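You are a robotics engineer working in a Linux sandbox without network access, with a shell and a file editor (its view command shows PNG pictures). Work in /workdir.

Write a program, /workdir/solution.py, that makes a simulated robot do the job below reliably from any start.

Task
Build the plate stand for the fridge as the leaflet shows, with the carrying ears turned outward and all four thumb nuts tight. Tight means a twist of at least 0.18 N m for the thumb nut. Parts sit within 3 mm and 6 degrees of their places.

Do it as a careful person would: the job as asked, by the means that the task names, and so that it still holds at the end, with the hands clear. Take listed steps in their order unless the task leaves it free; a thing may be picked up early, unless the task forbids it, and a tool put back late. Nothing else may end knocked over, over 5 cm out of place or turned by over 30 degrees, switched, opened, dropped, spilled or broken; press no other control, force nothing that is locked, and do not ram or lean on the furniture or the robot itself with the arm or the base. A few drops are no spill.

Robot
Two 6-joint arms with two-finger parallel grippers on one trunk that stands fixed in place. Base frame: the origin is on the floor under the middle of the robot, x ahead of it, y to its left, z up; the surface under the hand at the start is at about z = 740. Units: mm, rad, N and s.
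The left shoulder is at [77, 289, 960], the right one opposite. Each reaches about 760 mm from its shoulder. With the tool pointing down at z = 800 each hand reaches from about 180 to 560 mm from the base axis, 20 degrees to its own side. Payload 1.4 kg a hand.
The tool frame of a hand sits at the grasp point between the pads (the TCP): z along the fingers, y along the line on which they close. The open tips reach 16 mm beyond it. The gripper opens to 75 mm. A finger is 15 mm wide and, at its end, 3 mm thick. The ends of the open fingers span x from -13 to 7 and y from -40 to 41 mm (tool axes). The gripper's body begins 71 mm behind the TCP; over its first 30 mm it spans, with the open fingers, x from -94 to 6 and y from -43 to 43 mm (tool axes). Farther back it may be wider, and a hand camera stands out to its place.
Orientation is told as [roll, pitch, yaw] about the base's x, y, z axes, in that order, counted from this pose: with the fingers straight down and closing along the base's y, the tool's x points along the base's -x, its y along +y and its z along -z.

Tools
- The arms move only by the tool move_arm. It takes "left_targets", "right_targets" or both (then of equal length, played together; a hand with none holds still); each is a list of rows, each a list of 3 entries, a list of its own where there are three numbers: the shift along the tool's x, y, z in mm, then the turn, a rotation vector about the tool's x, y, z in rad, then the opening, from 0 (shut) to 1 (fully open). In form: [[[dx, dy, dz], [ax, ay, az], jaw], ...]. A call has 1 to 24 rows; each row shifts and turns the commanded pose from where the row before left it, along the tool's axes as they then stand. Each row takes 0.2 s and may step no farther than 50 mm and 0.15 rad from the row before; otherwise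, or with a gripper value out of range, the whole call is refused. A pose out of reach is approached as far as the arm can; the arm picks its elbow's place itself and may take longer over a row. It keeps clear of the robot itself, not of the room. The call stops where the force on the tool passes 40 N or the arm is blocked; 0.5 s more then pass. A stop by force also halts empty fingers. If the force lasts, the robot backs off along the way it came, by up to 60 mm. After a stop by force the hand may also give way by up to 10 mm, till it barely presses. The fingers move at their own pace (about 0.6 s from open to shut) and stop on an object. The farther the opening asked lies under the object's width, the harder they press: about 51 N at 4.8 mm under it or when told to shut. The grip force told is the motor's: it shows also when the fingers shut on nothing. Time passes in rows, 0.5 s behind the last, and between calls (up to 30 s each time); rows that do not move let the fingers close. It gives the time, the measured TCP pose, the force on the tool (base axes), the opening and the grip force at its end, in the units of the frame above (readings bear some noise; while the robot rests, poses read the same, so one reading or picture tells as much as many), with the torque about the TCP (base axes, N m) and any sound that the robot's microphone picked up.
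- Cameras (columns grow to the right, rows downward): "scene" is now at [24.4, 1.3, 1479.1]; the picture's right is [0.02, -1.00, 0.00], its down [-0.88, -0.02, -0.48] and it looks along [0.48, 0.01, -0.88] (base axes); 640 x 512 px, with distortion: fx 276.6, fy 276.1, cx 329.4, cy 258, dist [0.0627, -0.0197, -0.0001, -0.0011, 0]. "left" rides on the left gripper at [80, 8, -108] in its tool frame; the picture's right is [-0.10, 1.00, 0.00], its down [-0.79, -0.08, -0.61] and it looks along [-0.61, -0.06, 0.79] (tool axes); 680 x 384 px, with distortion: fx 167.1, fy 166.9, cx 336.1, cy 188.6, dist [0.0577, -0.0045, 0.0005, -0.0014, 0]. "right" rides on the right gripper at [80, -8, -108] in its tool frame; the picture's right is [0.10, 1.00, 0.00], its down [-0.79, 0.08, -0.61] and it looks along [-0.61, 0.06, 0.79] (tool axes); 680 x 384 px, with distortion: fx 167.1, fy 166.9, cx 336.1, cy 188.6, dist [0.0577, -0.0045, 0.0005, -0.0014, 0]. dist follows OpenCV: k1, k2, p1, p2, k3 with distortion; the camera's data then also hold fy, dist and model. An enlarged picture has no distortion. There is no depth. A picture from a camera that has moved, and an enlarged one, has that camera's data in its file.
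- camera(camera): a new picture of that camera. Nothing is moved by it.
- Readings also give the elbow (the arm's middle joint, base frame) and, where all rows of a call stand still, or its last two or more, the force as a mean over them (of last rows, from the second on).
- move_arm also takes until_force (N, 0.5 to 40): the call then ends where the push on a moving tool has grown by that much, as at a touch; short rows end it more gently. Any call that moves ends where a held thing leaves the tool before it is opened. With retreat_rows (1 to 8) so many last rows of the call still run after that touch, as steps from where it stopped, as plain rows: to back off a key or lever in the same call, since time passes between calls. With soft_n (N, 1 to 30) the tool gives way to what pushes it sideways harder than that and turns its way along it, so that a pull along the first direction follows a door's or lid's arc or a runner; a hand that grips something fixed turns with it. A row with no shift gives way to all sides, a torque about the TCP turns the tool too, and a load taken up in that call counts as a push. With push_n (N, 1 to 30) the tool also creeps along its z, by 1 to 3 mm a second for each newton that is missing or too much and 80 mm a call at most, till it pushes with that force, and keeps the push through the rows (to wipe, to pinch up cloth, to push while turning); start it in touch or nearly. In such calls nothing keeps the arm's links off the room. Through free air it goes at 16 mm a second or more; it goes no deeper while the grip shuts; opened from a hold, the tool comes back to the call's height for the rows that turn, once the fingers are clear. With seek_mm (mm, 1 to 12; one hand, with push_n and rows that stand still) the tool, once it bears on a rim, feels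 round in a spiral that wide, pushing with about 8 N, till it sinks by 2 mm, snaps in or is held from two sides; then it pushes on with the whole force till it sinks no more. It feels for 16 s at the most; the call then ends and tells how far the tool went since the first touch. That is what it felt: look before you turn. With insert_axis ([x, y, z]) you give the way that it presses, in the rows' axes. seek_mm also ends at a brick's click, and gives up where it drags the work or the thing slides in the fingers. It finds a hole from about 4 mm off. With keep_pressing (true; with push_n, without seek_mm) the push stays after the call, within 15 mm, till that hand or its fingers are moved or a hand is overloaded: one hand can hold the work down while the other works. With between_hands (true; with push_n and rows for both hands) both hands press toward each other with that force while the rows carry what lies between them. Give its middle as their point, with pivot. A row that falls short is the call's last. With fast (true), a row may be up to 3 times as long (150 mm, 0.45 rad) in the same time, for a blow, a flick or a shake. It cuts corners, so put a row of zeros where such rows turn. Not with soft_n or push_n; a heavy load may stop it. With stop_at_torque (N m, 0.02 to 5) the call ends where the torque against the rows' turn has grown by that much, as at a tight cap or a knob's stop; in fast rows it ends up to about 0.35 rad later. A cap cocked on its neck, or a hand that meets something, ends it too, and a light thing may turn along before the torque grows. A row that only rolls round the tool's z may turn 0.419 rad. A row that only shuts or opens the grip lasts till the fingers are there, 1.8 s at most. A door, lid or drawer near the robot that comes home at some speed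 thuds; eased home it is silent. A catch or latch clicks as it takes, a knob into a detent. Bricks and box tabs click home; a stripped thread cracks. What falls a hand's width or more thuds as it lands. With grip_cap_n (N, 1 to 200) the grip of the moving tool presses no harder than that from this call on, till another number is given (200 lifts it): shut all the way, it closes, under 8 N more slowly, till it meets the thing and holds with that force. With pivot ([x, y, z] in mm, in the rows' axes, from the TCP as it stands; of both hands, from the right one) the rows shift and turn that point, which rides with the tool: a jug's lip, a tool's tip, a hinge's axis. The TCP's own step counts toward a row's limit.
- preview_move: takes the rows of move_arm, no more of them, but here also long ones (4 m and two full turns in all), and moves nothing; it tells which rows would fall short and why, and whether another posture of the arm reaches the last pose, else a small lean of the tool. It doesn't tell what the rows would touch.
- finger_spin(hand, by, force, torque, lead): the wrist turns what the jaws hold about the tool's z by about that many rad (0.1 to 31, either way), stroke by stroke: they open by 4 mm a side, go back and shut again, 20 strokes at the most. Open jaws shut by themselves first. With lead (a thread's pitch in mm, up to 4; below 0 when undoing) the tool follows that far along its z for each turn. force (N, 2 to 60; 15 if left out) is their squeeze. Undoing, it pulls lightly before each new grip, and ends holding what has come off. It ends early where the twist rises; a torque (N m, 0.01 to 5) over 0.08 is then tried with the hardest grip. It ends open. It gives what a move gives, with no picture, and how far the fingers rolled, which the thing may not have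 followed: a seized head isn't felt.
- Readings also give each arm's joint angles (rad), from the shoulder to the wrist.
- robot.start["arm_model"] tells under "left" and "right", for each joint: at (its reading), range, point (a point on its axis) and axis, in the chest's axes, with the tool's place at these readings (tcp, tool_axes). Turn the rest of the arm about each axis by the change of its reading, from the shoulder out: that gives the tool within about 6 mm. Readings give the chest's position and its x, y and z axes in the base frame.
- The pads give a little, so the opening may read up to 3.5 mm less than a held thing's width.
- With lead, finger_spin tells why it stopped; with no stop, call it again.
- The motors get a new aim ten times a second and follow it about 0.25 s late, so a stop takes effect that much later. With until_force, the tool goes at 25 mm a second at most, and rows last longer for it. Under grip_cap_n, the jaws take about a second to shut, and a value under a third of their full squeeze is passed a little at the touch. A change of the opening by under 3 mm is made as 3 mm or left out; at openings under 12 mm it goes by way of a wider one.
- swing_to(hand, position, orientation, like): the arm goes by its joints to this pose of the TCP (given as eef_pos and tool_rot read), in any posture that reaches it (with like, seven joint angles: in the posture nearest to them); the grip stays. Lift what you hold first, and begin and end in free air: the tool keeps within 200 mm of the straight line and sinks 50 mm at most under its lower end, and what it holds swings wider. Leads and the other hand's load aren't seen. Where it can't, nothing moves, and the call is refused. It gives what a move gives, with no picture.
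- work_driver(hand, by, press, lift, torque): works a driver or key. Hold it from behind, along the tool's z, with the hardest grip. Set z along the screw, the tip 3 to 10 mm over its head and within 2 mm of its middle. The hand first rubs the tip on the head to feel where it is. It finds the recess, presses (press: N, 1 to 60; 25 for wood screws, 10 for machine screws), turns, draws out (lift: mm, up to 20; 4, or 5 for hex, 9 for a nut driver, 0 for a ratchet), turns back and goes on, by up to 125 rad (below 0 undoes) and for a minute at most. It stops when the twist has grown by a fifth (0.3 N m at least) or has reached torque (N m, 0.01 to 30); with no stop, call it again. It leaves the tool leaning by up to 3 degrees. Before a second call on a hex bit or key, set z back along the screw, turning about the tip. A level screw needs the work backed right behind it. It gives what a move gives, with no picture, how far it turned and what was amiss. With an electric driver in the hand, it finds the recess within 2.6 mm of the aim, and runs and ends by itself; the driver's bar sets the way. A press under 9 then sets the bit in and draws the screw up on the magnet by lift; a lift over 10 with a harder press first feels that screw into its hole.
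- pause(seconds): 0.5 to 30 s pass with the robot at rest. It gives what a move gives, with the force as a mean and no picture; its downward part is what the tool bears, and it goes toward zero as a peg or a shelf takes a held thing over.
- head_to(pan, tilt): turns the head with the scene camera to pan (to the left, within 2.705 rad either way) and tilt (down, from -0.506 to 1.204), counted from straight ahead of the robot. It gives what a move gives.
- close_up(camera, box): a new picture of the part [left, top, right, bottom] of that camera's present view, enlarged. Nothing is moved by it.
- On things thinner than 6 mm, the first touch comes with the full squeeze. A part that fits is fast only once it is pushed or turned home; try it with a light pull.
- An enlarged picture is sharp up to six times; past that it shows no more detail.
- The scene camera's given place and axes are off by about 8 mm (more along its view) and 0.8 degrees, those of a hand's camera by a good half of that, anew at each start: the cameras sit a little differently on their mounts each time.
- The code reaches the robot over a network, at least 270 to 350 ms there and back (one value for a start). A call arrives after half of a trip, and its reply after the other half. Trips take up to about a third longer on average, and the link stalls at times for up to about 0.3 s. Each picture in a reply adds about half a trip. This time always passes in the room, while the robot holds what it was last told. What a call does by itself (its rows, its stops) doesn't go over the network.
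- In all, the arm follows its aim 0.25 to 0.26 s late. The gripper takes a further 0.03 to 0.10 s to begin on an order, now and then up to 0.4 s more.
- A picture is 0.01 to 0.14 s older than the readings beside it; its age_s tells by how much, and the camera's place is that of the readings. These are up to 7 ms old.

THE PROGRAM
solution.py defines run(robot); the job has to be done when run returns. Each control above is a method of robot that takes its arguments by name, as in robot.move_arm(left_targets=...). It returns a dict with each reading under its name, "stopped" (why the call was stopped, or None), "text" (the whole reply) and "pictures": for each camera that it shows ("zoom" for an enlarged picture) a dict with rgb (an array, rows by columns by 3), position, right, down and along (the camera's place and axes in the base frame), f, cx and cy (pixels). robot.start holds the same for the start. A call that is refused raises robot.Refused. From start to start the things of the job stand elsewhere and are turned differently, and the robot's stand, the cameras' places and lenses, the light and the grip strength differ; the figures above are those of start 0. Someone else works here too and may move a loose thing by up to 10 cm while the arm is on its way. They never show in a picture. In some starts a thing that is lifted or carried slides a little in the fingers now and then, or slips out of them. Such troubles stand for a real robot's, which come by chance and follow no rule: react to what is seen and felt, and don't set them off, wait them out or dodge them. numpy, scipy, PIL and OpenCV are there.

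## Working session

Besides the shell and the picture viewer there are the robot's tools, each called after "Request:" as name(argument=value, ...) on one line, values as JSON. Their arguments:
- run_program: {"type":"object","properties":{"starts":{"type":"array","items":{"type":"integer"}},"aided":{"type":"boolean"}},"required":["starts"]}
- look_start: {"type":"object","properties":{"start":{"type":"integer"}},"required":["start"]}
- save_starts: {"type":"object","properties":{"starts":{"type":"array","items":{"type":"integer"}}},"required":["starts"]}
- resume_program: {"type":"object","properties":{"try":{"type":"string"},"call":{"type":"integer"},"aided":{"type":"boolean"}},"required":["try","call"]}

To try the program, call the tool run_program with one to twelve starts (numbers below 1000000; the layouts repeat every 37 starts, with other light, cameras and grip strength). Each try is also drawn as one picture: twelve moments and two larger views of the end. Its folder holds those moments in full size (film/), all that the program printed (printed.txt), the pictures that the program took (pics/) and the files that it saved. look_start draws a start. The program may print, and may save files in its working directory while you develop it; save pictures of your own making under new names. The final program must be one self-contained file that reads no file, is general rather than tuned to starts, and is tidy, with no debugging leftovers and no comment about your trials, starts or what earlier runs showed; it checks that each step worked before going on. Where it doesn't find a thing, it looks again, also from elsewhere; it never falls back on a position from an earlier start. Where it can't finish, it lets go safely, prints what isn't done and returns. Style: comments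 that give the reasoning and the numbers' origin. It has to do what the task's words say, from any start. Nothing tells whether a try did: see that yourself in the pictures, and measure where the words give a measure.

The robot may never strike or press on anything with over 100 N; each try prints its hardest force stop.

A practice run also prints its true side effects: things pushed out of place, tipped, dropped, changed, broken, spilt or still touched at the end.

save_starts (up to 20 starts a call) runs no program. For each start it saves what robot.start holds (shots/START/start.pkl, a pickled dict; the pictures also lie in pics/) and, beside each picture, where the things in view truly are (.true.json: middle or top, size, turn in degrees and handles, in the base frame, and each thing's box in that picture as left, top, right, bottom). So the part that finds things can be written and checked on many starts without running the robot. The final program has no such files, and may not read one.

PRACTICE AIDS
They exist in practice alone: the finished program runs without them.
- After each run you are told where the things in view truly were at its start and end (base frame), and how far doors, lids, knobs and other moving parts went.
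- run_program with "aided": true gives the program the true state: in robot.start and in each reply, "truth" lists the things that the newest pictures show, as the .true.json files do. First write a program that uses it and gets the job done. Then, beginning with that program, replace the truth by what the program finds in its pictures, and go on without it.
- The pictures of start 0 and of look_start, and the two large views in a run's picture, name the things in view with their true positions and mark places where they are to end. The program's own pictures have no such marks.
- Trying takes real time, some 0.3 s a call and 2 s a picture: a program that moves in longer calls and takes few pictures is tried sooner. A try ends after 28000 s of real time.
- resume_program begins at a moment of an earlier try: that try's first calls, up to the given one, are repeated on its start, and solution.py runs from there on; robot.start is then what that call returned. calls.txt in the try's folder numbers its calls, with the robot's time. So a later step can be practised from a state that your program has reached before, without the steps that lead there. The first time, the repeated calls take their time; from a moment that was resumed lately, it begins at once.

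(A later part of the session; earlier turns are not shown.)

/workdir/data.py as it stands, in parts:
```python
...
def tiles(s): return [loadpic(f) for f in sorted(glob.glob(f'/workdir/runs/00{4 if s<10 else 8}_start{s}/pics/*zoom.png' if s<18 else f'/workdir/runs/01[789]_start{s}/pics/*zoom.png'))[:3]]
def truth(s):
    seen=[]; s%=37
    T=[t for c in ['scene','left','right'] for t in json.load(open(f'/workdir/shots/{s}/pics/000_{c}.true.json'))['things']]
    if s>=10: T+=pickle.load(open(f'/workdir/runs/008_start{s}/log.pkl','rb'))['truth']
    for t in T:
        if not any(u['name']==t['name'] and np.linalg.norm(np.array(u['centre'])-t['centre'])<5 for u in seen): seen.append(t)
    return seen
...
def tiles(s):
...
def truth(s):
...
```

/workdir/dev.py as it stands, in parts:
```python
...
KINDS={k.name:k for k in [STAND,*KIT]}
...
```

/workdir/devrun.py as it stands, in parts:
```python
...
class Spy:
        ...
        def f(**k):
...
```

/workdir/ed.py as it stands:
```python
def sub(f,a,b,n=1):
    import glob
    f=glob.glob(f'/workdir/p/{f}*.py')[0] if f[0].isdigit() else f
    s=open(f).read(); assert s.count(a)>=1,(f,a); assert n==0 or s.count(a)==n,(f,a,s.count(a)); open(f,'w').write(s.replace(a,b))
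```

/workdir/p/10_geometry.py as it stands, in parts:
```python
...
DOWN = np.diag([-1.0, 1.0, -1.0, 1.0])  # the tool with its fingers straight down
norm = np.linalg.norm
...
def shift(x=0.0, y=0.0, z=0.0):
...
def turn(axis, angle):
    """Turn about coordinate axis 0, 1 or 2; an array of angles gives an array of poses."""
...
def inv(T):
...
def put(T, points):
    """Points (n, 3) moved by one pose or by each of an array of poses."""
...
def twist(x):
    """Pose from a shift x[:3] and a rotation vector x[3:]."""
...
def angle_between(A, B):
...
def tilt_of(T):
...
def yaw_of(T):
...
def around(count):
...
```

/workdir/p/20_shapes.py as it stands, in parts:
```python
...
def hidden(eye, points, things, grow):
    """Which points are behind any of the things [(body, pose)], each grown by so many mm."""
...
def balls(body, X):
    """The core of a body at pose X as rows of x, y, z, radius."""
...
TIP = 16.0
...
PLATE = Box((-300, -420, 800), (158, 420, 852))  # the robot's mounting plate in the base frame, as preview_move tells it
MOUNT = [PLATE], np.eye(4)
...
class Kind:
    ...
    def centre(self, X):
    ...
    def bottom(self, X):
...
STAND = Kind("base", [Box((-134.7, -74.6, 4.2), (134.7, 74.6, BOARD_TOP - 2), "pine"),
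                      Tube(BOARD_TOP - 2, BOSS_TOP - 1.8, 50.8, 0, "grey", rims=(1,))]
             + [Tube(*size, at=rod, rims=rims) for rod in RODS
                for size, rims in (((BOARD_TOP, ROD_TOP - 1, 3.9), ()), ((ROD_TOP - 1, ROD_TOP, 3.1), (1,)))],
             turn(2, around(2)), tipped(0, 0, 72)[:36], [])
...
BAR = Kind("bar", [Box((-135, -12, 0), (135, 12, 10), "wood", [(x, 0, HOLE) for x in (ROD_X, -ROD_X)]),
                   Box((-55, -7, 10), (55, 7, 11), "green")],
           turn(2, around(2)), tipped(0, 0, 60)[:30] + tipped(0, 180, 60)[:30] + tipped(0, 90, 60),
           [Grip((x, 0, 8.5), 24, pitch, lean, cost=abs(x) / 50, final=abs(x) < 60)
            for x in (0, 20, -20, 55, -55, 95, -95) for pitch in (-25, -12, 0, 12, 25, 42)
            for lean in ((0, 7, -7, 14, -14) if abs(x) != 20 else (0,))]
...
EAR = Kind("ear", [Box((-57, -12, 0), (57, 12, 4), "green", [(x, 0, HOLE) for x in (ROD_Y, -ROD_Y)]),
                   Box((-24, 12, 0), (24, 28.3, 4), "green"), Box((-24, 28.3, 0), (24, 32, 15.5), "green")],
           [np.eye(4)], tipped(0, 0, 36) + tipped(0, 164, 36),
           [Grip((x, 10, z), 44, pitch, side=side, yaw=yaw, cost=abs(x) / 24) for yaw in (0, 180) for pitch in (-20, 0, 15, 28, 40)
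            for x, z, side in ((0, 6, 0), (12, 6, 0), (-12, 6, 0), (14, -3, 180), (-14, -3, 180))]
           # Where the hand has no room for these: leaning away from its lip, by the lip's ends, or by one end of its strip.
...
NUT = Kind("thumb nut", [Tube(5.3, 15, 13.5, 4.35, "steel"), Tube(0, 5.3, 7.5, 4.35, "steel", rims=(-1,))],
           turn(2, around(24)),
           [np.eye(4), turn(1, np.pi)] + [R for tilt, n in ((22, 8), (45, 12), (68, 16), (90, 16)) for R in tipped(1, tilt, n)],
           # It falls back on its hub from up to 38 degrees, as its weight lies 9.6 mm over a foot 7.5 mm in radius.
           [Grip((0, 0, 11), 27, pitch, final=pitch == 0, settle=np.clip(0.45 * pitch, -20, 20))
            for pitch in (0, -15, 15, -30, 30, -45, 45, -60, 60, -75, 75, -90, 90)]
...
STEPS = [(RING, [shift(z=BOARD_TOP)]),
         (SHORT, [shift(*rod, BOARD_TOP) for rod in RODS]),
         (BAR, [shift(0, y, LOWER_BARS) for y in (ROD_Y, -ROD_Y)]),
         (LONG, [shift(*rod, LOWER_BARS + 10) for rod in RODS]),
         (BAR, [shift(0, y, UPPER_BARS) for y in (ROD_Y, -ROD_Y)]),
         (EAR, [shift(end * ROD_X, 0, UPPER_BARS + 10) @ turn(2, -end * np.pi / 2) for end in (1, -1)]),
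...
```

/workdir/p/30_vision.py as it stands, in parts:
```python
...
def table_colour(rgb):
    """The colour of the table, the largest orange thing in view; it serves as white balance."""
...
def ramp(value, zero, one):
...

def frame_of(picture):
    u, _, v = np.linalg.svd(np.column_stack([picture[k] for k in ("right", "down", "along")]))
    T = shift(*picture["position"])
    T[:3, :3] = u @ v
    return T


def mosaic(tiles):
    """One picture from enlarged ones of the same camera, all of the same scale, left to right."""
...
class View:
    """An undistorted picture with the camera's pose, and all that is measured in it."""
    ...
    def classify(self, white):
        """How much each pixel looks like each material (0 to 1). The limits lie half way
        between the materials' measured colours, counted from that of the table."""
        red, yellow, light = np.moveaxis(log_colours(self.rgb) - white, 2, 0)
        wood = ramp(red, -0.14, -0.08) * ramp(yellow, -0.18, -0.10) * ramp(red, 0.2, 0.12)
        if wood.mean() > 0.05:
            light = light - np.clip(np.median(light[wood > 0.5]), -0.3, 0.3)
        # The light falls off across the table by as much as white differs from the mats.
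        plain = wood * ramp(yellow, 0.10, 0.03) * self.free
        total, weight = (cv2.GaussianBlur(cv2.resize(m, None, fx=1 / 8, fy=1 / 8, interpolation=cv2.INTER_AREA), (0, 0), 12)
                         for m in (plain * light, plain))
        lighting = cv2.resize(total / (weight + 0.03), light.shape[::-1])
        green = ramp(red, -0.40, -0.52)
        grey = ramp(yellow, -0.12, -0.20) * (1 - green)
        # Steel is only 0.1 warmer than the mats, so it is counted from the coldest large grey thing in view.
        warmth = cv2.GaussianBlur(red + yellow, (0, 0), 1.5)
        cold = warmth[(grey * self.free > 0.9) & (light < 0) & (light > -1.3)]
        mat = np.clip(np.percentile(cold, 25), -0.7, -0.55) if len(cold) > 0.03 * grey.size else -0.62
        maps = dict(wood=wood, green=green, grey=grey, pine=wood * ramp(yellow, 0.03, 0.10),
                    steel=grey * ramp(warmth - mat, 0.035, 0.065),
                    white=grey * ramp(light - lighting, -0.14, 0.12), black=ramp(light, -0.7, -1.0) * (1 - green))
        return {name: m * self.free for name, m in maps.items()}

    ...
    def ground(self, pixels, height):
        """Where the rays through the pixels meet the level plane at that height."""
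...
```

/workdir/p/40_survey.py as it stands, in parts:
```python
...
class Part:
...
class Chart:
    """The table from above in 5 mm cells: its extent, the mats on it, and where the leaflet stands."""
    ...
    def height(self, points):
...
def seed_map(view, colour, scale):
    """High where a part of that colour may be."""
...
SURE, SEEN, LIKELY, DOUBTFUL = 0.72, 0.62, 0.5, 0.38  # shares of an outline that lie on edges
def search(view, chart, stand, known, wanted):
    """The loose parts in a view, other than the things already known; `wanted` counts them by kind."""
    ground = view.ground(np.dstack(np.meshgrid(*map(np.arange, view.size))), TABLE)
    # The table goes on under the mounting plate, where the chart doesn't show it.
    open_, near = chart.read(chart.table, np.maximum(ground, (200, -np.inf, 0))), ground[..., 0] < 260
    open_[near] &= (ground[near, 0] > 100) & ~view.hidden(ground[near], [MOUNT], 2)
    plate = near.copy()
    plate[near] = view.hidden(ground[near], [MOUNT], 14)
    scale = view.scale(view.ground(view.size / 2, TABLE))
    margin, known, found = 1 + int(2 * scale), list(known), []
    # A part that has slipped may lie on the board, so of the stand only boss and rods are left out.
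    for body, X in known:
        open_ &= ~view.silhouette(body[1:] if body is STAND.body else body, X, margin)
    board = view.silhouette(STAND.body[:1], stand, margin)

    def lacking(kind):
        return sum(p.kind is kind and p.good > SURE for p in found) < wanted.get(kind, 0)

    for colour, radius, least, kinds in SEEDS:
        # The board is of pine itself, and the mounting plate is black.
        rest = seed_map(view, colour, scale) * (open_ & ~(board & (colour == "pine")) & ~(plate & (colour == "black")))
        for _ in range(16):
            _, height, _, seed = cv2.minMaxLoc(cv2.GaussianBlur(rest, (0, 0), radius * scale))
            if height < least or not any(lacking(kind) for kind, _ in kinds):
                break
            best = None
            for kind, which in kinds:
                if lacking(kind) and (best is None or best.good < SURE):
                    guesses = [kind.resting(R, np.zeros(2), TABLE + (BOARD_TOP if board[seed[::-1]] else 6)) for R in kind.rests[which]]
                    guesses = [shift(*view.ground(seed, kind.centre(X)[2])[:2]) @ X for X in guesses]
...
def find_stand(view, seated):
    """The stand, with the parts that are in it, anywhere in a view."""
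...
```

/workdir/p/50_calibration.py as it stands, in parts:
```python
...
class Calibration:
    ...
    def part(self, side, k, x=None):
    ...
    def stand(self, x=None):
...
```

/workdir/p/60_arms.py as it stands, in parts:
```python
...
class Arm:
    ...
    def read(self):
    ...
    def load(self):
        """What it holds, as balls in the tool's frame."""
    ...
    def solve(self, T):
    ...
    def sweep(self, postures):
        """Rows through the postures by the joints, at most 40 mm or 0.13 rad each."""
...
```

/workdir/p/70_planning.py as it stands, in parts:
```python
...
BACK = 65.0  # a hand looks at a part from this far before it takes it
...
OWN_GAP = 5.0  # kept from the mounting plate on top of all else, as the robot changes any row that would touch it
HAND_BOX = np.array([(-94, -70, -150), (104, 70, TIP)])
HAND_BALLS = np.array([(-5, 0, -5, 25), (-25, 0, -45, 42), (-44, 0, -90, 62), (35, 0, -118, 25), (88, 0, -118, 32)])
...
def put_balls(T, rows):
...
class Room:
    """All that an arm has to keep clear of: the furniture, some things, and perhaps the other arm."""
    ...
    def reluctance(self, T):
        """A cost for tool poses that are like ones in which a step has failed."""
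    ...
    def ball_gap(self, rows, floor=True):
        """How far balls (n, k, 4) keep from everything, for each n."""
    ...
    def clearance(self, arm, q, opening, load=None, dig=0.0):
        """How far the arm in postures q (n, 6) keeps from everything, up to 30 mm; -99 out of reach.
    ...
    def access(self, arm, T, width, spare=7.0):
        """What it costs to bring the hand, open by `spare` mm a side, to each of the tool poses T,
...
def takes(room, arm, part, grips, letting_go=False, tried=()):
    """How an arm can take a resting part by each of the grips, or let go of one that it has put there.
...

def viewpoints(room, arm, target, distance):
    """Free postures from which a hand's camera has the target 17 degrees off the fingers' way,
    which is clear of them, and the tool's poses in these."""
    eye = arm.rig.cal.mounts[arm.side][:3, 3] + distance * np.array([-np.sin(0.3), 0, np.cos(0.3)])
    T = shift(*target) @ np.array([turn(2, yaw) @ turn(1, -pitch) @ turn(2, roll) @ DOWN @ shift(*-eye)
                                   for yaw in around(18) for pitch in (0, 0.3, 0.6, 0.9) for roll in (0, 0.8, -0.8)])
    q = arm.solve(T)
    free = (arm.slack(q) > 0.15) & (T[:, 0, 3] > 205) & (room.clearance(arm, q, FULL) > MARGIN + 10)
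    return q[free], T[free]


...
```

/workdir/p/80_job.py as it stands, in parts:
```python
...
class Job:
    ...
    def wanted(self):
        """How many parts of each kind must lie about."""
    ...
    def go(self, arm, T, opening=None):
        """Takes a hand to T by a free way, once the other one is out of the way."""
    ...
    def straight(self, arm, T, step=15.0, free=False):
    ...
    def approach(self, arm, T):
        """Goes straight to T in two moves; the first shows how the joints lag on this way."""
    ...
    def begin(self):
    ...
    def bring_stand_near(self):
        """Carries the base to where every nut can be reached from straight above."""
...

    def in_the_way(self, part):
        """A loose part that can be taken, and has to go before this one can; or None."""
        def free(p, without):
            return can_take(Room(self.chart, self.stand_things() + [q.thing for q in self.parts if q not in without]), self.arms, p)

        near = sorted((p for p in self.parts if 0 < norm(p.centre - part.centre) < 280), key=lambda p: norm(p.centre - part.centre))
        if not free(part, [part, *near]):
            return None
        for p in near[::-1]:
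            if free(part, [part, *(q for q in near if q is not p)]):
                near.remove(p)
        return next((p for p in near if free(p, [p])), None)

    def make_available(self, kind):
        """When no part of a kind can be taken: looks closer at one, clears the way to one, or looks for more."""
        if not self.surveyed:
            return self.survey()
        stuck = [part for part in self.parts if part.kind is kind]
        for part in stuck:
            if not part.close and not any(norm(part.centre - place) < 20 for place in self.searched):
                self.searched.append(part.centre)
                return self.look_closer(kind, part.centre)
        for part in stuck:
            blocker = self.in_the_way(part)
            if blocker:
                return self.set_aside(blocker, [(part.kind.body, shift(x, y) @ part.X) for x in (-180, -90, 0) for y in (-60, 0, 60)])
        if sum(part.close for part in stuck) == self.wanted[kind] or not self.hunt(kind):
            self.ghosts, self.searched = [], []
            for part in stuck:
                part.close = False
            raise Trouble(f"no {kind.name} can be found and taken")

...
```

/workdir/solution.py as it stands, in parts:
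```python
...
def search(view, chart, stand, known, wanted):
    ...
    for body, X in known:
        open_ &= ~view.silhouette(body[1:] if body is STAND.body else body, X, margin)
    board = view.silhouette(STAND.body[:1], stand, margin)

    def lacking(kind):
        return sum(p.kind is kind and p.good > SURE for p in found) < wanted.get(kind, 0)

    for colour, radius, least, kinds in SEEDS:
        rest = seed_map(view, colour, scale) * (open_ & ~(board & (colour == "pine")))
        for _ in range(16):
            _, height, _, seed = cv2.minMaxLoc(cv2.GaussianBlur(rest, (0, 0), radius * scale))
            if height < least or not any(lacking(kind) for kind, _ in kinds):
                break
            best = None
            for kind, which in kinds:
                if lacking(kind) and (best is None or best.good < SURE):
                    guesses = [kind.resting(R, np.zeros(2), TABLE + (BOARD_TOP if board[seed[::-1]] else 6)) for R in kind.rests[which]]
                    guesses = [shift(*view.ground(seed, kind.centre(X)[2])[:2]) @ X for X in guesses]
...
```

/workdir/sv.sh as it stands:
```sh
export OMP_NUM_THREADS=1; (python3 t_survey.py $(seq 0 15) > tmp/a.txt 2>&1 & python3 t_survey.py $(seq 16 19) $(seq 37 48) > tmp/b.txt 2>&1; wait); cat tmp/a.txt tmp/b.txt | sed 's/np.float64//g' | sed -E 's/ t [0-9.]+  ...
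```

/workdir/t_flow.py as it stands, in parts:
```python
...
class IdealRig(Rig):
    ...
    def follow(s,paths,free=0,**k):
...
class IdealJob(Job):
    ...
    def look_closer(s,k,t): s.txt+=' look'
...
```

View /workdir/tmp/m.png

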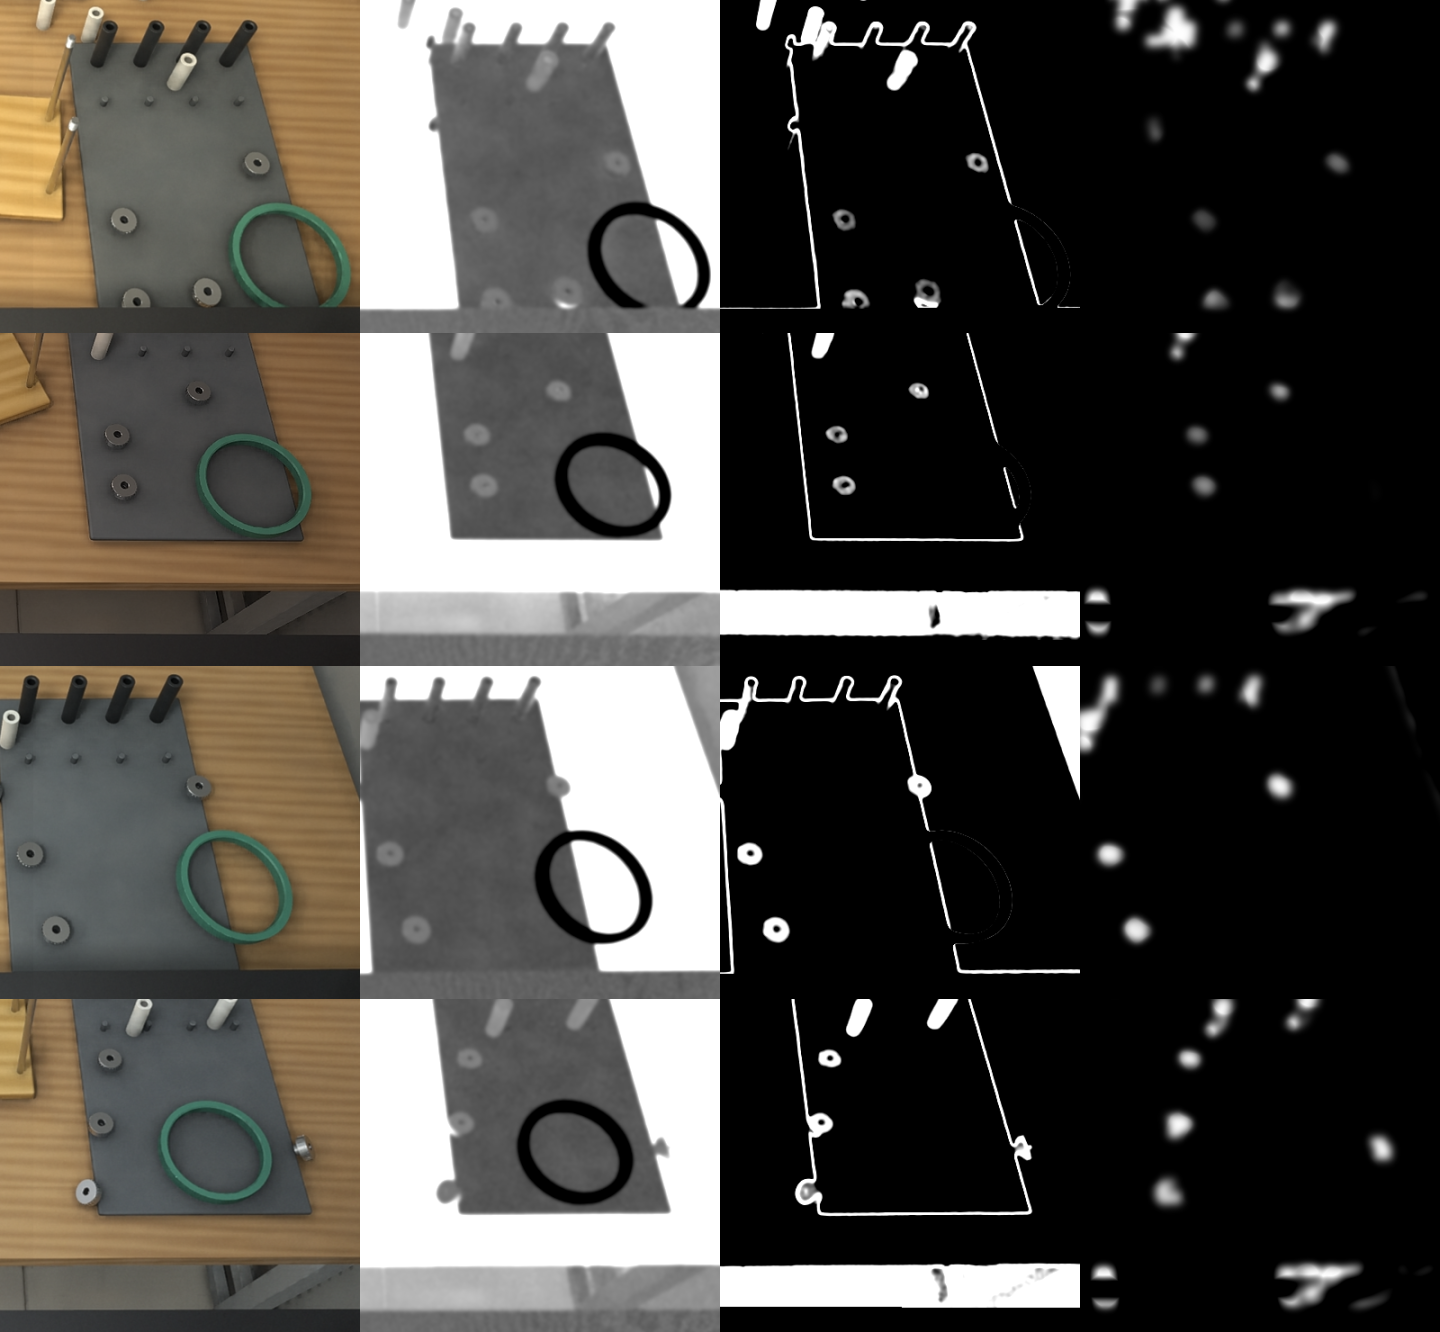

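```bash
cd /workdir; cp -r p p_bak6; cat > t_nut2.py <<'E'
from dev import *
import os
for s in map(int,sys.argv[1:]):
    P=mosaic(tiles(s)); white=table_colour(P['rgb']); B,parts,ch=pickle.load(open(f'tmp/sv{s}.pkl','rb'))
    if not os.path.exists(f'tmp/cam{s}.pkl'):
        v=View(P,frame_of(P),white); f=find_stand(v,[]); X=f.X if angle_between(B,f.X)<1.5 else f.X@turn(2,np.pi)
        pickle.dump(B@inv(X)@frame_of(P),open(f'tmp/cam{s}.pkl','wb'))
    v=View(P,pickle.load(open(f'tmp/cam{s}.pkl','rb')),white,[MOUNT]); known=[(STAND.body,B)]+[(KINDS[n].body,X) for n,X,g in parts if n!='thumb nut']
    found=search(v,Chart(v,known),B,known,{NUT:9}); print(s,' '.join('%.2f@%d,%d/%d'%(p.good,*p.centre[:2],np.degrees(tilt_of(p.X))) for p in found[:6]),flush=True)
E
export OMP_NUM_THREADS=1; pkill -f t_flow; run(){ python3 t_nut2.py $(seq 0 18) > tmp/a.txt 2>&1 & python3 t_nut2.py $(seq 19 36) > tmp/b.txt 2>&1; wait; cat tmp/a.txt tmp/b.txt > $1; }; run tmp/n_old.txt
python3 - <<'E'
exec(open('ed.py').read())
sub('30','''        plain = wood * ramp(yellow, 0.10, 0.03) * self.free
        total, weight = (cv2.GaussianBlur(cv2.resize(m, None, fx=1 / 8, fy=1 / 8, interpolation=cv2.INTER_AREA), (0, 0), 12)
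                         for m in (plain * light, plain))
        lighting = cv2.resize(total / (weight + 0.03), light.shape[::-1])
''','''        lighting = local_mean(light, wood * ramp(yellow, 0.10, 0.03) * self.free, 96)
''')
sub('30','''        # Steel is only 0.1 warmer than the mats, so it is counted from the coldest large grey thing in view.
        warmth = cv2.GaussianBlur(red + yellow, (0, 0), 1.5)
        cold = warmth[(grey * self.free > 0.9) & (light < 0) & (light > -1.3)]
        mat = np.clip(np.percentile(cold, 25), -0.7, -0.55) if len(cold) > 0.03 * grey.size else -0.62
''','''        # Steel is only 0.05 to 0.1 warmer than the mats, so it is counted from the coldest large grey
        # thing in view, and then from that thing's colour round about.
        warmth = cv2.GaussianBlur(red + yellow, (0, 0), 1.5)
        dull = (grey * self.free > 0.9) & (light < 0) & (light > -1.3)
        warmth -= np.clip(np.percentile(warmth[dull], 25), -0.7, -0.55) if dull.mean() > 0.03 else -0.62
        warmth -= local_mean(warmth, np.float32(dull & (abs(warmth) < 0.04)), 24)
''')
sub('30','ramp(warmth - mat, 0.035, 0.065)','ramp(warmth, 0.02, 0.045)')
sub('30','''def frame_of(''','''def local_mean(values, weights, radius):
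    """For each pixel, the weighted mean over so many pixels round it; 0 where there is no weight."""
    total, weight = (cv2.GaussianBlur(cv2.resize(m, None, fx=1 / 8, fy=1 / 8, interpolation=cv2.INTER_AREA), (0, 0), radius / 8)
                     for m in (weights * values, weights))
    return cv2.resize(total / (weight + 0.03), values.shape[::-1])


def frame_of(''')
E
run tmp/n_new.txt; paste -d'\n' tmp/n_old.txt tmp/n_new.txt | awk 'NR%2==1{a=$0;n=split(a,x," ");next}{m=split($0,y," "); oa=(n==5&&x[5]+0>0.6); nb=(m==5&&y[5]+0>0.6); if(!(oa&&nb)){print "o " a; print "n " $0}}'
```

```text
o 0 0.85@314,-406/1 0.82@461,-217/1 0.74@515,-201/64 0.73@429,-277/33 0.71@433,-403/1
n 0 0.85@314,-406/1 0.82@461,-217/1 0.78@433,-403/1 0.74@515,-201/64 0.71@423,-274/4
o 2 0.82@303,-74/3 0.77@536,-301/48 0.73@415,-267/2 0.62@446,-162/6 0.49@542,438/49 0.42@458,571/52
n 2 0.82@303,-74/3 0.77@446,-162/6 0.73@415,-267/2 0.64@529,-300/8 0.38@510,583/50
o 4 0.88@258,-267/4 0.68@395,-249/48 0.65@415,-412/175 0.54@341,-253/18
n 4 0.88@258,-267/4 0.73@413,-409/2 0.60@394,-250/29 0.54@341,-253/18
o 6 1.00@260,-97/7 0.97@320,-70/4 0.88@303,-301/8 0.81@426,-285/1 0.53@449,539/47
n 6 1.00@260,-97/7 0.97@320,-70/4 0.88@303,-301/8 0.81@426,-285/1 0.52@449,539/47
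o 7 0.84@276,-288/50 0.80@340,-390/33 0.79@276,-380/46 0.62@413,-317/32 0.54@568,123/53 0.54@584,291/53
n 7 0.84@276,-288/50 0.79@276,-380/46 0.73@337,-387/2 0.66@407,-313/4 0.48@584,291/53 0.42@568,123/53
o 9 1.00@180,426/77 1.00@356,-203/44 0.84@427,-449/10 0.83@246,-437/2 0.82@174,496/55 0.74@377,-439/2
n 9 1.00@180,426/77 1.00@356,-203/44 0.86@427,-449/10 0.83@246,-437/2 0.82@174,496/55 0.77@171,-495/57
o 11 0.81@267,-299/9 0.80@379,-230/57 0.78@386,-164/55 0.67@326,-311/39 0.64@451,-54/60 0.57@486,-279/96
n 11 0.81@267,-299/9 0.80@381,-162/3 0.78@374,-228/4 0.67@326,-311/39 0.60@451,-54/60 0.53@174,491/84
o 12 0.82@417,-307/31 0.76@371,-116/2 0.75@448,-351/8 0.75@413,-201/4 0.68@506,310/51 0.65@494,345/51
n 12 0.76@371,-116/2 0.75@448,-351/8 0.75@413,-201/4 0.70@413,-304/2 0.68@506,310/51 0.43@436,507/51
o 13 0.91@390,-121/3 0.75@457,-156/31 0.64@519,-177/27 0.62@447,-207/3 0.41@690,-52/47 0.40@691,-26/46
n 13 0.88@390,-121/2 0.76@447,-207/3 0.73@452,-155/1 0.66@514,-176/6 0.42@542,476/52
o 14 0.68@234,-460/38 0.64@333,-463/90 0.59@210,-254/21 0.43@425,-449/44
n 14 0.72@210,-253/6 0.64@333,-463/90 0.59@425,-449/44 0.58@234,-457/11
o 15 0.73@357,-308/1 0.70@366,-261/27 0.66@303,-143/8 0.62@386,257/73 0.39@497,262/71
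n 15 0.73@357,-308/1 0.67@362,-258/2 0.66@303,-143/8 0.59@386,257/73 0.44@495,262/72
o 17 0.83@306,-139/5 0.82@432,-317/6 0.73@455,-148/3 0.69@540,334/51 0.68@341,-345/63 0.63@536,310/75
n 17 0.83@306,-139/5 0.82@432,-317/6 0.73@455,-148/3 0.71@341,-345/63 0.67@536,310/75 0.66@432,289/106
o 18 0.94@404,-351/37 0.74@282,-127/25 0.69@376,-269/4 0.60@368,-198/2 0.51@449,310/60
n 18 0.94@404,-351/37 0.74@282,-127/25 0.69@376,-269/4 0.60@368,-198/2
o 19 0.82@209,-96/4 0.72@297,-81/4 0.71@366,-116/6 0.43@271,-300/58
n 19 0.82@209,-96/4 0.79@366,-116/6 0.73@297,-81/4 0.58@274,-295/63
o 20 0.86@601,-406/39 0.40@345,-207/54
n 20 0.90@340,-205/3 0.86@601,-406/39 0.83@403,-205/1 0.69@462,-309/0
o 21 0.86@190,-378/3 0.81@400,-319/3 0.70@367,-150/68 0.69@281,-388/4 0.42@169,-496/55
n 21 0.86@190,-378/3 0.78@400,-319/3 0.70@367,-150/68 0.69@281,-388/4 0.56@169,-496/55 0.41@166,498/54
o 22 0.92@221,-111/8 0.82@302,-91/8 0.71@382,-287/3 0.40@380,-45/90
n 22 0.92@221,-111/8 0.82@302,-91/8 0.71@382,-287/3 0.53@381,-46/94
o 23 1.00@333,-183/3 0.88@193,-155/17 0.87@380,-229/1 0.81@378,-309/1 0.69@177,494/101
n 23 1.00@333,-183/3 0.87@380,-229/1 0.86@191,-155/8 0.81@378,-309/1
o 24 0.85@338,-234/5 0.80@369,-369/32 0.77@182,178/80 0.74@373,-449/9 0.58@241,-199/11
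n 24 0.85@338,-234/5 0.83@373,-449/9 0.75@366,-365/1 0.58@241,-199/11
o 25 0.71@458,519/55 0.69@488,-334/6 0.69@346,-144/6 0.59@464,-272/16 0.53@405,-155/5
n 25 0.71@458,519/55 0.69@346,-144/6 0.66@487,-335/3 0.64@405,-155/5 0.62@462,-271/3
o 27 0.40@343,-363/31
n 27 0.82@343,-363/31 0.81@198,-275/3 0.80@194,-205/43 0.74@274,-199/1
o 28 0.81@289,-148/6 0.79@470,-103/42 0.77@453,-319/33 0.69@467,-217/33 0.58@410,520/54 0.54@462,287/57
n 28 0.89@469,-103/42 0.81@289,-148/6 0.69@448,-316/4 0.69@461,-216/3 0.58@410,520/54
o 29 0.96@258,-129/2 0.88@342,-237/6 0.81@257,-342/4
n 29 0.96@258,-129/2 0.88@342,-237/6 0.81@257,-342/4
o 30 1.00@345,-106/51 0.83@520,302/57 0.78@452,-327/3 0.73@398,-251/4 0.63@566,-354/41 0.57@466,285/56
n 30 1.00@345,-106/51 0.84@520,302/57 0.78@452,-327/3 0.73@398,-251/4 0.69@175,-497/78 0.55@466,285/56
o 31 0.97@376,-218/0 0.83@358,-154/10 0.76@379,-345/2 0.75@311,-345/2 0.51@186,421/72
n 31 0.97@376,-218/0 0.83@358,-154/10 0.76@379,-345/2 0.75@311,-345/2 0.72@164,495/55 0.50@186,421/72
o 32 0.88@386,-176/2 0.65@471,-198/4 0.63@353,-393/59 0.44@305,-154/18
n 32 0.88@386,-176/2 0.76@471,-198/4 0.67@305,-153/21 0.64@356,-398/46
o 33 0.76@487,-290/1 0.75@309,-108/25 0.73@386,-294/1 0.52@446,-158/29
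n 33 0.81@487,-290/1 0.78@307,-107/4 0.76@442,-156/2 0.73@386,-294/1
o 35 0.81@367,-133/7 0.68@543,-350/52 0.67@467,-351/63 0.60@446,-137/6
n 35 0.81@367,-133/7 0.73@446,-137/6 0.72@538,-345/1 0.70@467,-351/63
o 36 0.78@458,-351/8 0.76@431,-149/7 0.69@367,-135/3 0.58@314,-97/88
n 36 0.78@312,-104/42 0.78@458,-351/8 0.76@431,-149/7 0.69@367,-135/3
```

```bash
cd /workdir; python3 - <<'E'
exec(open('ed.py').read())
sub('40','''    open_[near] &= (ground[near, 0] > 100) & ~view.hidden(ground[near], [MOUNT], 2)
    plate = near.copy()
    plate[near] = view.hidden(ground[near], [MOUNT], 14)
''','''    # The plate's black corners, seen from the side, can pass for parts; so it is taken to be a little longer.
    open_[near] &= (ground[near, 0] > 100) & ~view.hidden(ground[near], [([PLATE], shift(y=y)) for y in (-16, 16)], 2)
''')
sub('40','''        # The board is of pine itself, and the mounting plate is black.
        rest = seed_map(view, colour, scale) * (open_ & ~(board & (colour == "pine")) & ~(plate & (colour == "black")))
''','''        rest = seed_map(view, colour, scale) * (open_ & ~(board & (colour == "pine")))
''')
E
cat > t_28.py <<'E'
exec(open('t_flow.py').read().split("for n in map")[0])
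n=int(sys.argv[1]); j=IdealJob(n); j.begin(); j.bring_stand_near(); print(j.cal.stand()[:2,3],np.degrees(yaw_of(j.cal.stand())))
j.parts=[p for p in j.parts if p.kind is NUT]; j.seated=[(k,Y) for k,pl in STEPS[:-1] for Y in pl]
if len(sys.argv)>2: j.parts=[Part(NUT,shift(*eval(sys.argv[2])))]
for p in j.parts:
    print(p.centre,p.X[:3,2])
    for arm in j.arms:
      for name,room in (('full',j.room(without=p)),('empty',Room(j.chart,[]))):
        c=takes(room,arm,p,NUT.grips).cost; print('  ',arm.side,name,c[np.isfinite(c)],np.flatnonzero(np.isfinite(c)))
E
export OMP_NUM_THREADS=1; python3 t_28.py 28 > tmp/a.txt & python3 t_28.py 29 "(168,-105,740)" > tmp/b.txt; wait; cat tmp/a.txt tmp/b.txt
```

```text
[425.  69.] 92.0
[ 289.98 -148.29  755.92] [0.06 0.1  0.99]
   left full [0.3  0.65 0.11 0.44 1.3 ] [0 1 2 4 6]
   left empty [0.   0.11 0.11 2.89 0.44 1.3 ] [0 1 2 3 4 6]
   right full [0.   0.11 0.11 0.44 0.44 1.   5.94] [0 1 2 3 4 6 8]
   right empty [0.   0.11 0.11 0.44 0.44 1.   5.94] [0 1 2 3 4 6 8]
[ 470.22 -103.72  758.56] [0.19 0.65 0.73]
   left full [] []
   left empty [0.42 0.49 0.23 0.9  0.74 1.57 1.4  4.45 2.14 5.99] [ 0  1  2  3  4  5  6  7  8 10]
   right full [4.05] [12]
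   right empty [1.37 1.33 1.   1.84 1.78 7.28 2.78 4.05] [ 4  5  6  7  8  9 10 12]
[ 453.1  -319.46  758.21] [-0.45  0.32  0.83]
   left full [] []
   left empty [] []
   right full [0.   0.11 0.11 0.44 1.46 1.2  3.85 2.5  6.82] [0 1 2 3 4 5 6 7 8]
   right empty [0.   0.11 0.11 0.44 1.46 1.2  3.85 2.5  6.82] [0 1 2 3 4 5 6 7 8]
[ 467.02 -217.78  758.24] [-0.52  0.15  0.84]
   left full [3.75 1.27] [0 2]
   left empty [3.75 2.84 1.27 4.87 5.   6.21] [0 1 2 3 4 6]
   right full [0.14 0.11 0.11 0.44 2.02 1.   4.63 3.11 7.18] [0 1 2 3 4 5 6 7 8]
   right empty [0.14 0.11 0.11 0.44 2.02 1.   4.63 3.11 7.18] [0 1 2 3 4 5 6 7 8]
[330.  50.] 79.0
[ 168.  -105.   747.5] [0. 0. 1.]
   left full [] []
   left empty [3.9  0.44] [1 3]
   right full [] []
   right empty [3.9  0.44] [1 3]
```

```bash
cd /workdir; sed -n 1,118p p/60_arms.py | grep -n "def \|^[A-Z]" ; sed -n '/def line/,/def commands/p' p/60_arms.py; sed -n '/^FULL\|^TIP\|^FINGER/,/^PLATE/p' p/20_shapes.py; cat t_plan.py | head -20
```

```text
3:FULL = 75.0  # the gripper's widest opening
11:SETBACKS = (Trouble, ValueError, TypeError, LookupError, ArithmeticError, cv2.error)
14:def read_pose(state, side):
20:def eased(count):
37:    def __init__(self, rig, side):
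46:    def read(self):
53:    def offsets(self):
57:    def q(self):
61:    def pose(self):
65:    def opening(self):
69:    def torque(self):
74:    def load(self):
78:    def solve(self, T):
81:    def slack(self, q):
84:    def frames(self, q):
88:    def line(self, T, step=15.0):
97:    def sweep(self, postures):
107:    def commands(self, path):
118:    def has_strayed(self):
    def line(self, T, step=15.0):
        """Postures that take the tool straight to T, at most `step` mm a row."""
        here = self.pose
        way = untwist(inv(here) @ T)
        path = self.solve(np.array([here @ twist(s * way) for s in eased(max(norm(way[:3]), 200 * norm(way[3:])) / step)]))
        if np.isnan(path).any():
            raise Trouble(f"the {self.side} hand's way is out of reach")
        return path

    def sweep(self, postures):
        """Rows through the postures by the joints, at most 40 mm or 0.13 rad each."""
        path = []
        for a, b in zip([self.q, *postures], postures):
            T = forward(self.sign, a + np.linspace(0, 1, 9)[:, None] * (b - a))
            steps = np.array([untwist(step) for step in inv(T[:-1]) @ T[1:]])
            count = 8 * max(norm(steps[:, :3], axis=1).max() / 40, norm(steps[:, 3:], axis=1).max() / 0.13)
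            path.extend(a + eased(count)[:, None] * (b - a))

    def commands(self, path):
TIP = 16.0
FINGER = [Hull([(x, y, z) for z, back, thick in rows for x in (back, 7) for y in (0, thick)])
          for rows in (((TIP, -7, 3), (-10, -22, 9)), ((-10, -22, 9), (-35, -52, 20)),
                       ((-35, -52, 20), (-52, -94, 29), (-62, -94, 29)))]
PALM = [Box((-94, -43, -105), (6, 43, -62)), Box((-75, -31, -150), (-13, 31, -105)),
        Box((-13, -16, -126), (76, 16, -112)), Box((71, -22, -135), (104, 22, -102))]
PLATE = Box((-300, -420, 800), (158, 420, 852))  # the robot's mounting plate in the base frame, as preview_move tells it
exec(open('/workdir/dev.py').read())
K={k.name:k for k in KIT}
class FakeRig:
    def __init__(s):
        st=pickle.load(open('shots/0/start.pkl','rb')); s.state=dict(st)
        s.cal=Calibration({side: inv(read_pose(st, side)) @ frame_of(st['pictures'][side]) for side in SIDES}, None)
        s.arms=[Arm(s,side) for side in SIDES]
def load(s):
    B,parts,ch=pickle.load(open(f'tmp/sv{s}.pkl','rb')); chart=Chart.__new__(Chart); chart.__dict__.update(ch)
    return B,[Part(K[n],X,g) for n,X,g in parts],chart
if __name__=='__main__':
  rig=FakeRig(); arms=rig.arms
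  for s in map(int,sys.argv[1:]):
    B,parts,chart=load(s); t0=time.time(); txt=f'{s} far {farthest_rod(B):.0f}'
    for stage in range(3):
        if farthest_rod(B)<NUT_REACH: break
        for n,(goal,blk) in zip(range(25),stand_goals(chart,parts,B)):
            plan=carry_plan(chart,[p.thing for p in parts if p not in blk],[(STAND.body,np.eye(4))],arms,B,goal)
            if plan: break
        else: txt+=' NO PLAN'; break
```

```bash
cd /workdir; python3 - <<'E'
exec(open('ed.py').read())
sub('70','''def viewpoints(''','''def shove_aims(room, arms, part):
    """Level pushes (direction, length) after which a part could be taken, the most promising first."""
    core, aims = balls(*part.thing), []
    for angle, length in itertools.product(around(12), (35, 70, 110)):
        way = np.array([np.cos(angle), np.sin(angle), 0])
        # It may slide or roll on for some way.
        swept = put_balls(np.array([shift(*s * way) for s in range(10, length + 25, 10)]), core)
        if room.ball_gap(swept, floor=False).min() > 0 and room.chart.read(room.chart.table, swept[-1]).all():
            X = shift(*length * way) @ part.X
            climb = max(0, room.chart.height(part.kind.centre(X)) - part.kind.bottom(X))
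            cost = min(takes(room, arm, Part(part.kind, shift(z=climb) @ X), part.kind.grips).cost.min() for arm in arms)
            aims.append((cost + length / 50 + climb / 4 + 10 * room.chart.read(room.chart.clutter, swept).mean(), way, length))
    return [aim[1:] for aim in sorted(aims, key=lambda aim: aim[0]) if np.isfinite(aim[0])]


def shove_plan(room, arms, part):
    """How nearly shut fingers can push a part to where it can be taken; `room` doesn't have the part in it.

    Tells the arm, its tool's poses from before to after, and how far the part goes; None if there is no way.
    """
    core, beside = balls(*part.thing), Room(room.chart, [*room.things, part.thing])
    circle = np.column_stack([np.cos(around(12)), np.sin(around(12)), np.zeros(12)])
    leans = [np.eye(4)] + [twist(np.r_[0, 0, 0, lean * axis]) for lean in (0.3, 0.55, 0.8) for axis in circle]
    attitudes = np.array([lean @ yaw @ DOWN for lean in leans for yaw in turn(2, around(12))])
    for way, length in shove_aims(room, arms, part)[:14]:
        behind = part.centre - np.arange(part.kind.size + 4)[:, None] * way
        rim = behind[(norm((behind[:, None] - core[:, :3])[..., :2], axis=2) < core[:, 3]).any(1)][-1]
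        tips = rim + np.linspace(-16, length - 4, 6)[:, None] * way
        tips[:, 2] = room.chart.height(tips[:, None] + 9 * circle).max(1) + 5
        T, best = np.array([shift(*tip) @ attitudes @ shift(z=-TIP) for tip in tips]), (np.inf, None)
        for arm in arms:
            free = T[:, room.clearance(arm, arm.solve(T).reshape(-1, 6), SHOVE_GAP, dig=9).reshape(len(T), -1).min(0) > 5]
            if free.size:
                (start, before), (end, after) = (r.access(arm, poses, SHOVE_GAP, 0) for r, poses in ((beside, free[0]), (room, free[-1])))
                # A finger's broad side pushes best, and an upright one doesn't ride up on the part.
                cost = start + end + room.reluctance(free[0]) - 2 * abs(free[0, :, :3, 1] @ way) + 3 * free[0, :, 2, 2]
                k = cost.argmin()
                if cost[k] < best[0]:
                    best = cost[k], (arm, [before[k], *free[:, k], after[k]], length * way)
        if best[1]:
            return best[1]
    return None


def viewpoints(''')
sub('70','''HAND_BOX =''','''SHOVE_GAP = 4.0  # the jaws' opening when they push a part along
HAND_BOX =''')
sub('80','''    def in_the_way(self, part):''','''    def shove(self, part, arm, poses, way):
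        """Pushes a part along the table, and finds it again."""
        self.go(arm, poses[0], SHOVE_GAP)
        self.failed.append(poses[1])
        self.approach(arm, poses[1])
        part.X, part.good, part.close, self.surveyed = shift(*way) @ part.X, LIKELY, False, False
        arm.way_out = shift(z=BACK) @ poses[1]
        self.rig.follow({arm: arm.sweep(arm.solve(np.array(poses[2:-1])))})
        self.straight(arm, poses[-1])
        self.look_closer(part.kind, part.centre)

    def in_the_way(self, part):''')
sub('80','''        if sum(part.close for part in stuck) == self.wanted[kind]''','''        for part in stuck:
            # A sleeve that stands would only topple, or be forced against its peg.
            lies = np.ptp(put(part.X, kind.corners)[:, 2]) < 50
            plan = part.close and lies and shove_plan(self.room(without=part), self.arms, part)
            if plan:
                return self.shove(part, *plan)
        if sum(part.close for part in stuck) == self.wanted[kind]''')
sub('80','looks closer at one, clears the way to one, or looks for more.','looks closer at one, clears the way to one, shifts one, or looks for more.')
E
cat > t_shove.py <<'E'
exec(open('t_flow.py').read().split("for n in map")[0])
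n=int(sys.argv[1]); j=IdealJob(n); j.begin(); j.bring_stand_near(); print(n,j.cal.stand()[:2,3],np.degrees(yaw_of(j.cal.stand())))
if n==21:
    p=Part(BAR,shift(170,248,745)@turn(2,np.pi/2)@turn(0,np.radians(-26 if len(sys.argv)<3 else 26))); j.parts.append(p); print([t for t in truth(21) if 'bar' in t['name']][-1],p.X[:3,2])
else:
    j.seated=[(k,Y) for k,pl in STEPS for Y in pl]
    p=Part(NUT,shift(168,-105,740)) if n==29 else [p for p in j.parts if p.kind is NUT and norm(p.centre[:2]-(470,-104))<20][0]; j.parts=[p]
t=time.time(); r=j.room(without=p); print([(w.round(2),l) for w,l in shove_aims(r,j.arms,p)][:14],time.time()-t)
plan=shove_plan(r,j.arms,p); print(time.time()-t)
if plan: print(plan[0].side,plan[2],plan[1][1][:3,:3].T,np.array([put(T,(0,0,TIP)) for T in plan[1]]))
if plan: j.shove(p,*plan); print(j.txt)
E
export OMP_NUM_THREADS=1; python3 t_shove.py 28 > tmp/a.txt 2>&1 & (python3 t_shove.py 29; python3 t_shove.py 21) > tmp/b.txt 2>&1; wait; cat tmp/a.txt tmp/b.txt | sed 's/array//g'
```

```text
28 [425.  69.] 92.0
[(([ 0.5 , -0.87,  0.  ]), 35), (([ 0.87, -0.5 ,  0.  ]), 35), (([1., 0., 0.]), 35), (([-0.5 , -0.87,  0.  ]), 35), (([0.87, 0.5 , 0.  ]), 35), (([ 0.5 , -0.87,  0.  ]), 110), (([ 0.5 , -0.87,  0.  ]), 70), (([ 0.87, -0.5 ,  0.  ]), 110), (([-0.5 , -0.87,  0.  ]), 70), (([ 0.87, -0.5 ,  0.  ]), 70), (([-0.5 , -0.87,  0.  ]), 110), (([1., 0., 0.]), 70), (([-0.87, -0.5 ,  0.  ]), 35), (([-0., -1.,  0.]), 70)] 3.1388659477233887
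5.878558397293091
right [ 17.5  -30.31   0.  ] [[-0.73 -0.27 -0.62]
 [-0.58  0.73  0.36]
 [ 0.36  0.62 -0.7 ]] [[ 432.41 -118.98  798.29]
 [ 455.72  -78.6   753.  ]
 [ 460.42  -86.74  753.  ]
 [ 465.12  -94.88  753.  ]
 [ 469.82 -103.02  753.  ]
 [ 474.52 -111.17  753.  ]
 [ 479.22 -119.31  753.  ]
 [ 455.91 -159.69  798.29]]
 look
29 [330.  50.] 79.0
[(([0.87, 0.5 , 0.  ]), 35), (([1., 0., 0.]), 70), (([1., 0., 0.]), 35), (([ 0.87, -0.5 ,  0.  ]), 35), (([ 0.5 , -0.87,  0.  ]), 35), (([1., 0., 0.]), 110), (([ 0.5 , -0.87,  0.  ]), 70), (([ 0.87, -0.5 ,  0.  ]), 70), (([ 0.5 , -0.87,  0.  ]), 110), (([ 0.87, -0.5 ,  0.  ]), 110)] 1.6781082153320312
11.41882038116455
21 [310.  10.] 88.0
{'name': 'plate bar', 'centre': [561.0, 350.0, 746.0], 'size': [270.0, 24.0, 12.0], 'yaw': 87.0, 'tilt': 0, 'foot_top_z': [740.0, 752.0], 'box': [179, 201, 227, 211]} [-0.44  0.    0.9 ]
[] 0.5974483489990234
1.2311415672302246
```

```bash
cd /workdir; cat > t_sh2.py <<'E'
exec(open('t_flow.py').read().split("for n in map")[0])
j=IdealJob(21); print(j.cal.stand()[:2,3],np.degrees(yaw_of(j.cal.stand())),[(p.kind.name,p.centre.round(),round(np.degrees(yaw_of(p.X)))) for p in j.parts if p.kind in(EAR,BAR)])
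p=Part(BAR,shift(170,248,745)@turn(2,np.pi/2)@turn(0,np.radians(-26))); room=j.room(); core=balls(*p.thing)
print(j.chart.x[j.chart.mats[:,j.chart.y>100].any(1)][0], j.chart.x[j.chart.table.any(1)][0])
for a in (0,.52,-.52,1.05,1.57):
  for length in (20,35,70):
    way=np.array([np.cos(a),np.sin(a),0]); swept = put_balls(np.array([shift(*s * way) for s in range(10, length + 25, 10)]), core)
    X=shift(*length*way)@p.X
    print(a,length,room.ball_gap(swept,floor=False).round(),room.chart.read(room.chart.table, swept[-1]).all(),[min(takes(room, arm, Part(BAR, shift(z=5) @ Y), BAR.grips).cost.min() for arm in j.arms) for Y in (X,X@turn(0,.45))])
E
OMP_NUM_THREADS=1 python3 t_sh2.py | sed 's/np.float64//g;s/array//g'; grep -n "CLOSER" runs/024_start21/log.txt | cut -c1-150 | head; python3 - <<'E'
import cv2; a=cv2.imread('/workdir/tmp/sv21.png'); cv2.imwrite('/workdir/tmp/m.png',cv2.resize(a[150:512,150:800],None,fx=1.5,fy=1.5))
E
```

```text
[404.  25.] 88.0 [('bar', ([378., 318., 762.]), 89), ('bar', ([432., 317., 762.]), 89), ('bar', ([561., 349., 747.]), 87), ('ear', ([240., 394., 761.]), 89), ('ear', ([266., 225., 761.]), -92)]
185.0 185.0
0 20 [29. 19.  9.  0.] True [(inf), (inf)]
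0 35 [29. 19.  9.  0. -3.] True [(inf), (2.832391283998762)]
0 70 [29. 19.  9.  0. -3. -2. -4. -4. -4.] True [(4.554911200871797), (1.1)]
0.52 20 [30. 22. 13.  5.] True [(inf), (inf)]
0.52 35 [30. 22. 13.  5. -4.] True [(inf), (4.3861632410565425)]
0.52 70 [30. 22. 13.  5. -4. -4. -4. -4. -4.] True [(inf), (0.4)]
-0.52 20 [30. 22. 15. 11.] True [(inf), (inf)]
-0.52 35 [30. 22. 15. 11. 13.] True [(inf), (4.011163241056559)]
-0.52 70 [30. 22. 15. 11. 13.  6. -1. -4. -4.] True [(inf), (1.9)]
1.05 20 [34. 29. 24. 19.] False [(inf), (inf)]
1.05 35 [34. 29. 24. 19. 14.] True [(inf), (inf)]
1.05 70 [34. 29. 24. 19. 14.  9.  5.  0. -4.] True [(inf), (2.832391283998762)]
1.57 20 [37. 37. 37. 37.] False [(inf), (inf)]
1.57 35 [37. 37. 37. 37. 37.] False [(inf), (inf)]
1.57 70 [37. 37. 37. 37. 37. 37. 37. 37. 37.] False [(inf), (inf)]
194:[181 t517]   CLOSER [ 625.04 -186.11  749.48] []
198:[183 t521]    CLOSER [460.   0. 740.] []
202:[185 t525]    CLOSER [ 460. -160.  740.] []
207:[188 t536]    CLOSER [290.   0. 740.] []
211:[190 t541]    CLOSER [460. 160. 740.] []
215:[192 t545]    CLOSER [630.   0. 740.] []
219:[194 t552]    CLOSER [290. 160. 740.] []
224:[197 t563]    CLOSER [ 460. -320.  740.] []
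228:[199 t568]    CLOSER [ 630. -320.  740.] []
232:[201 t573]    CLOSER [ 290. -160.  740.] []
```

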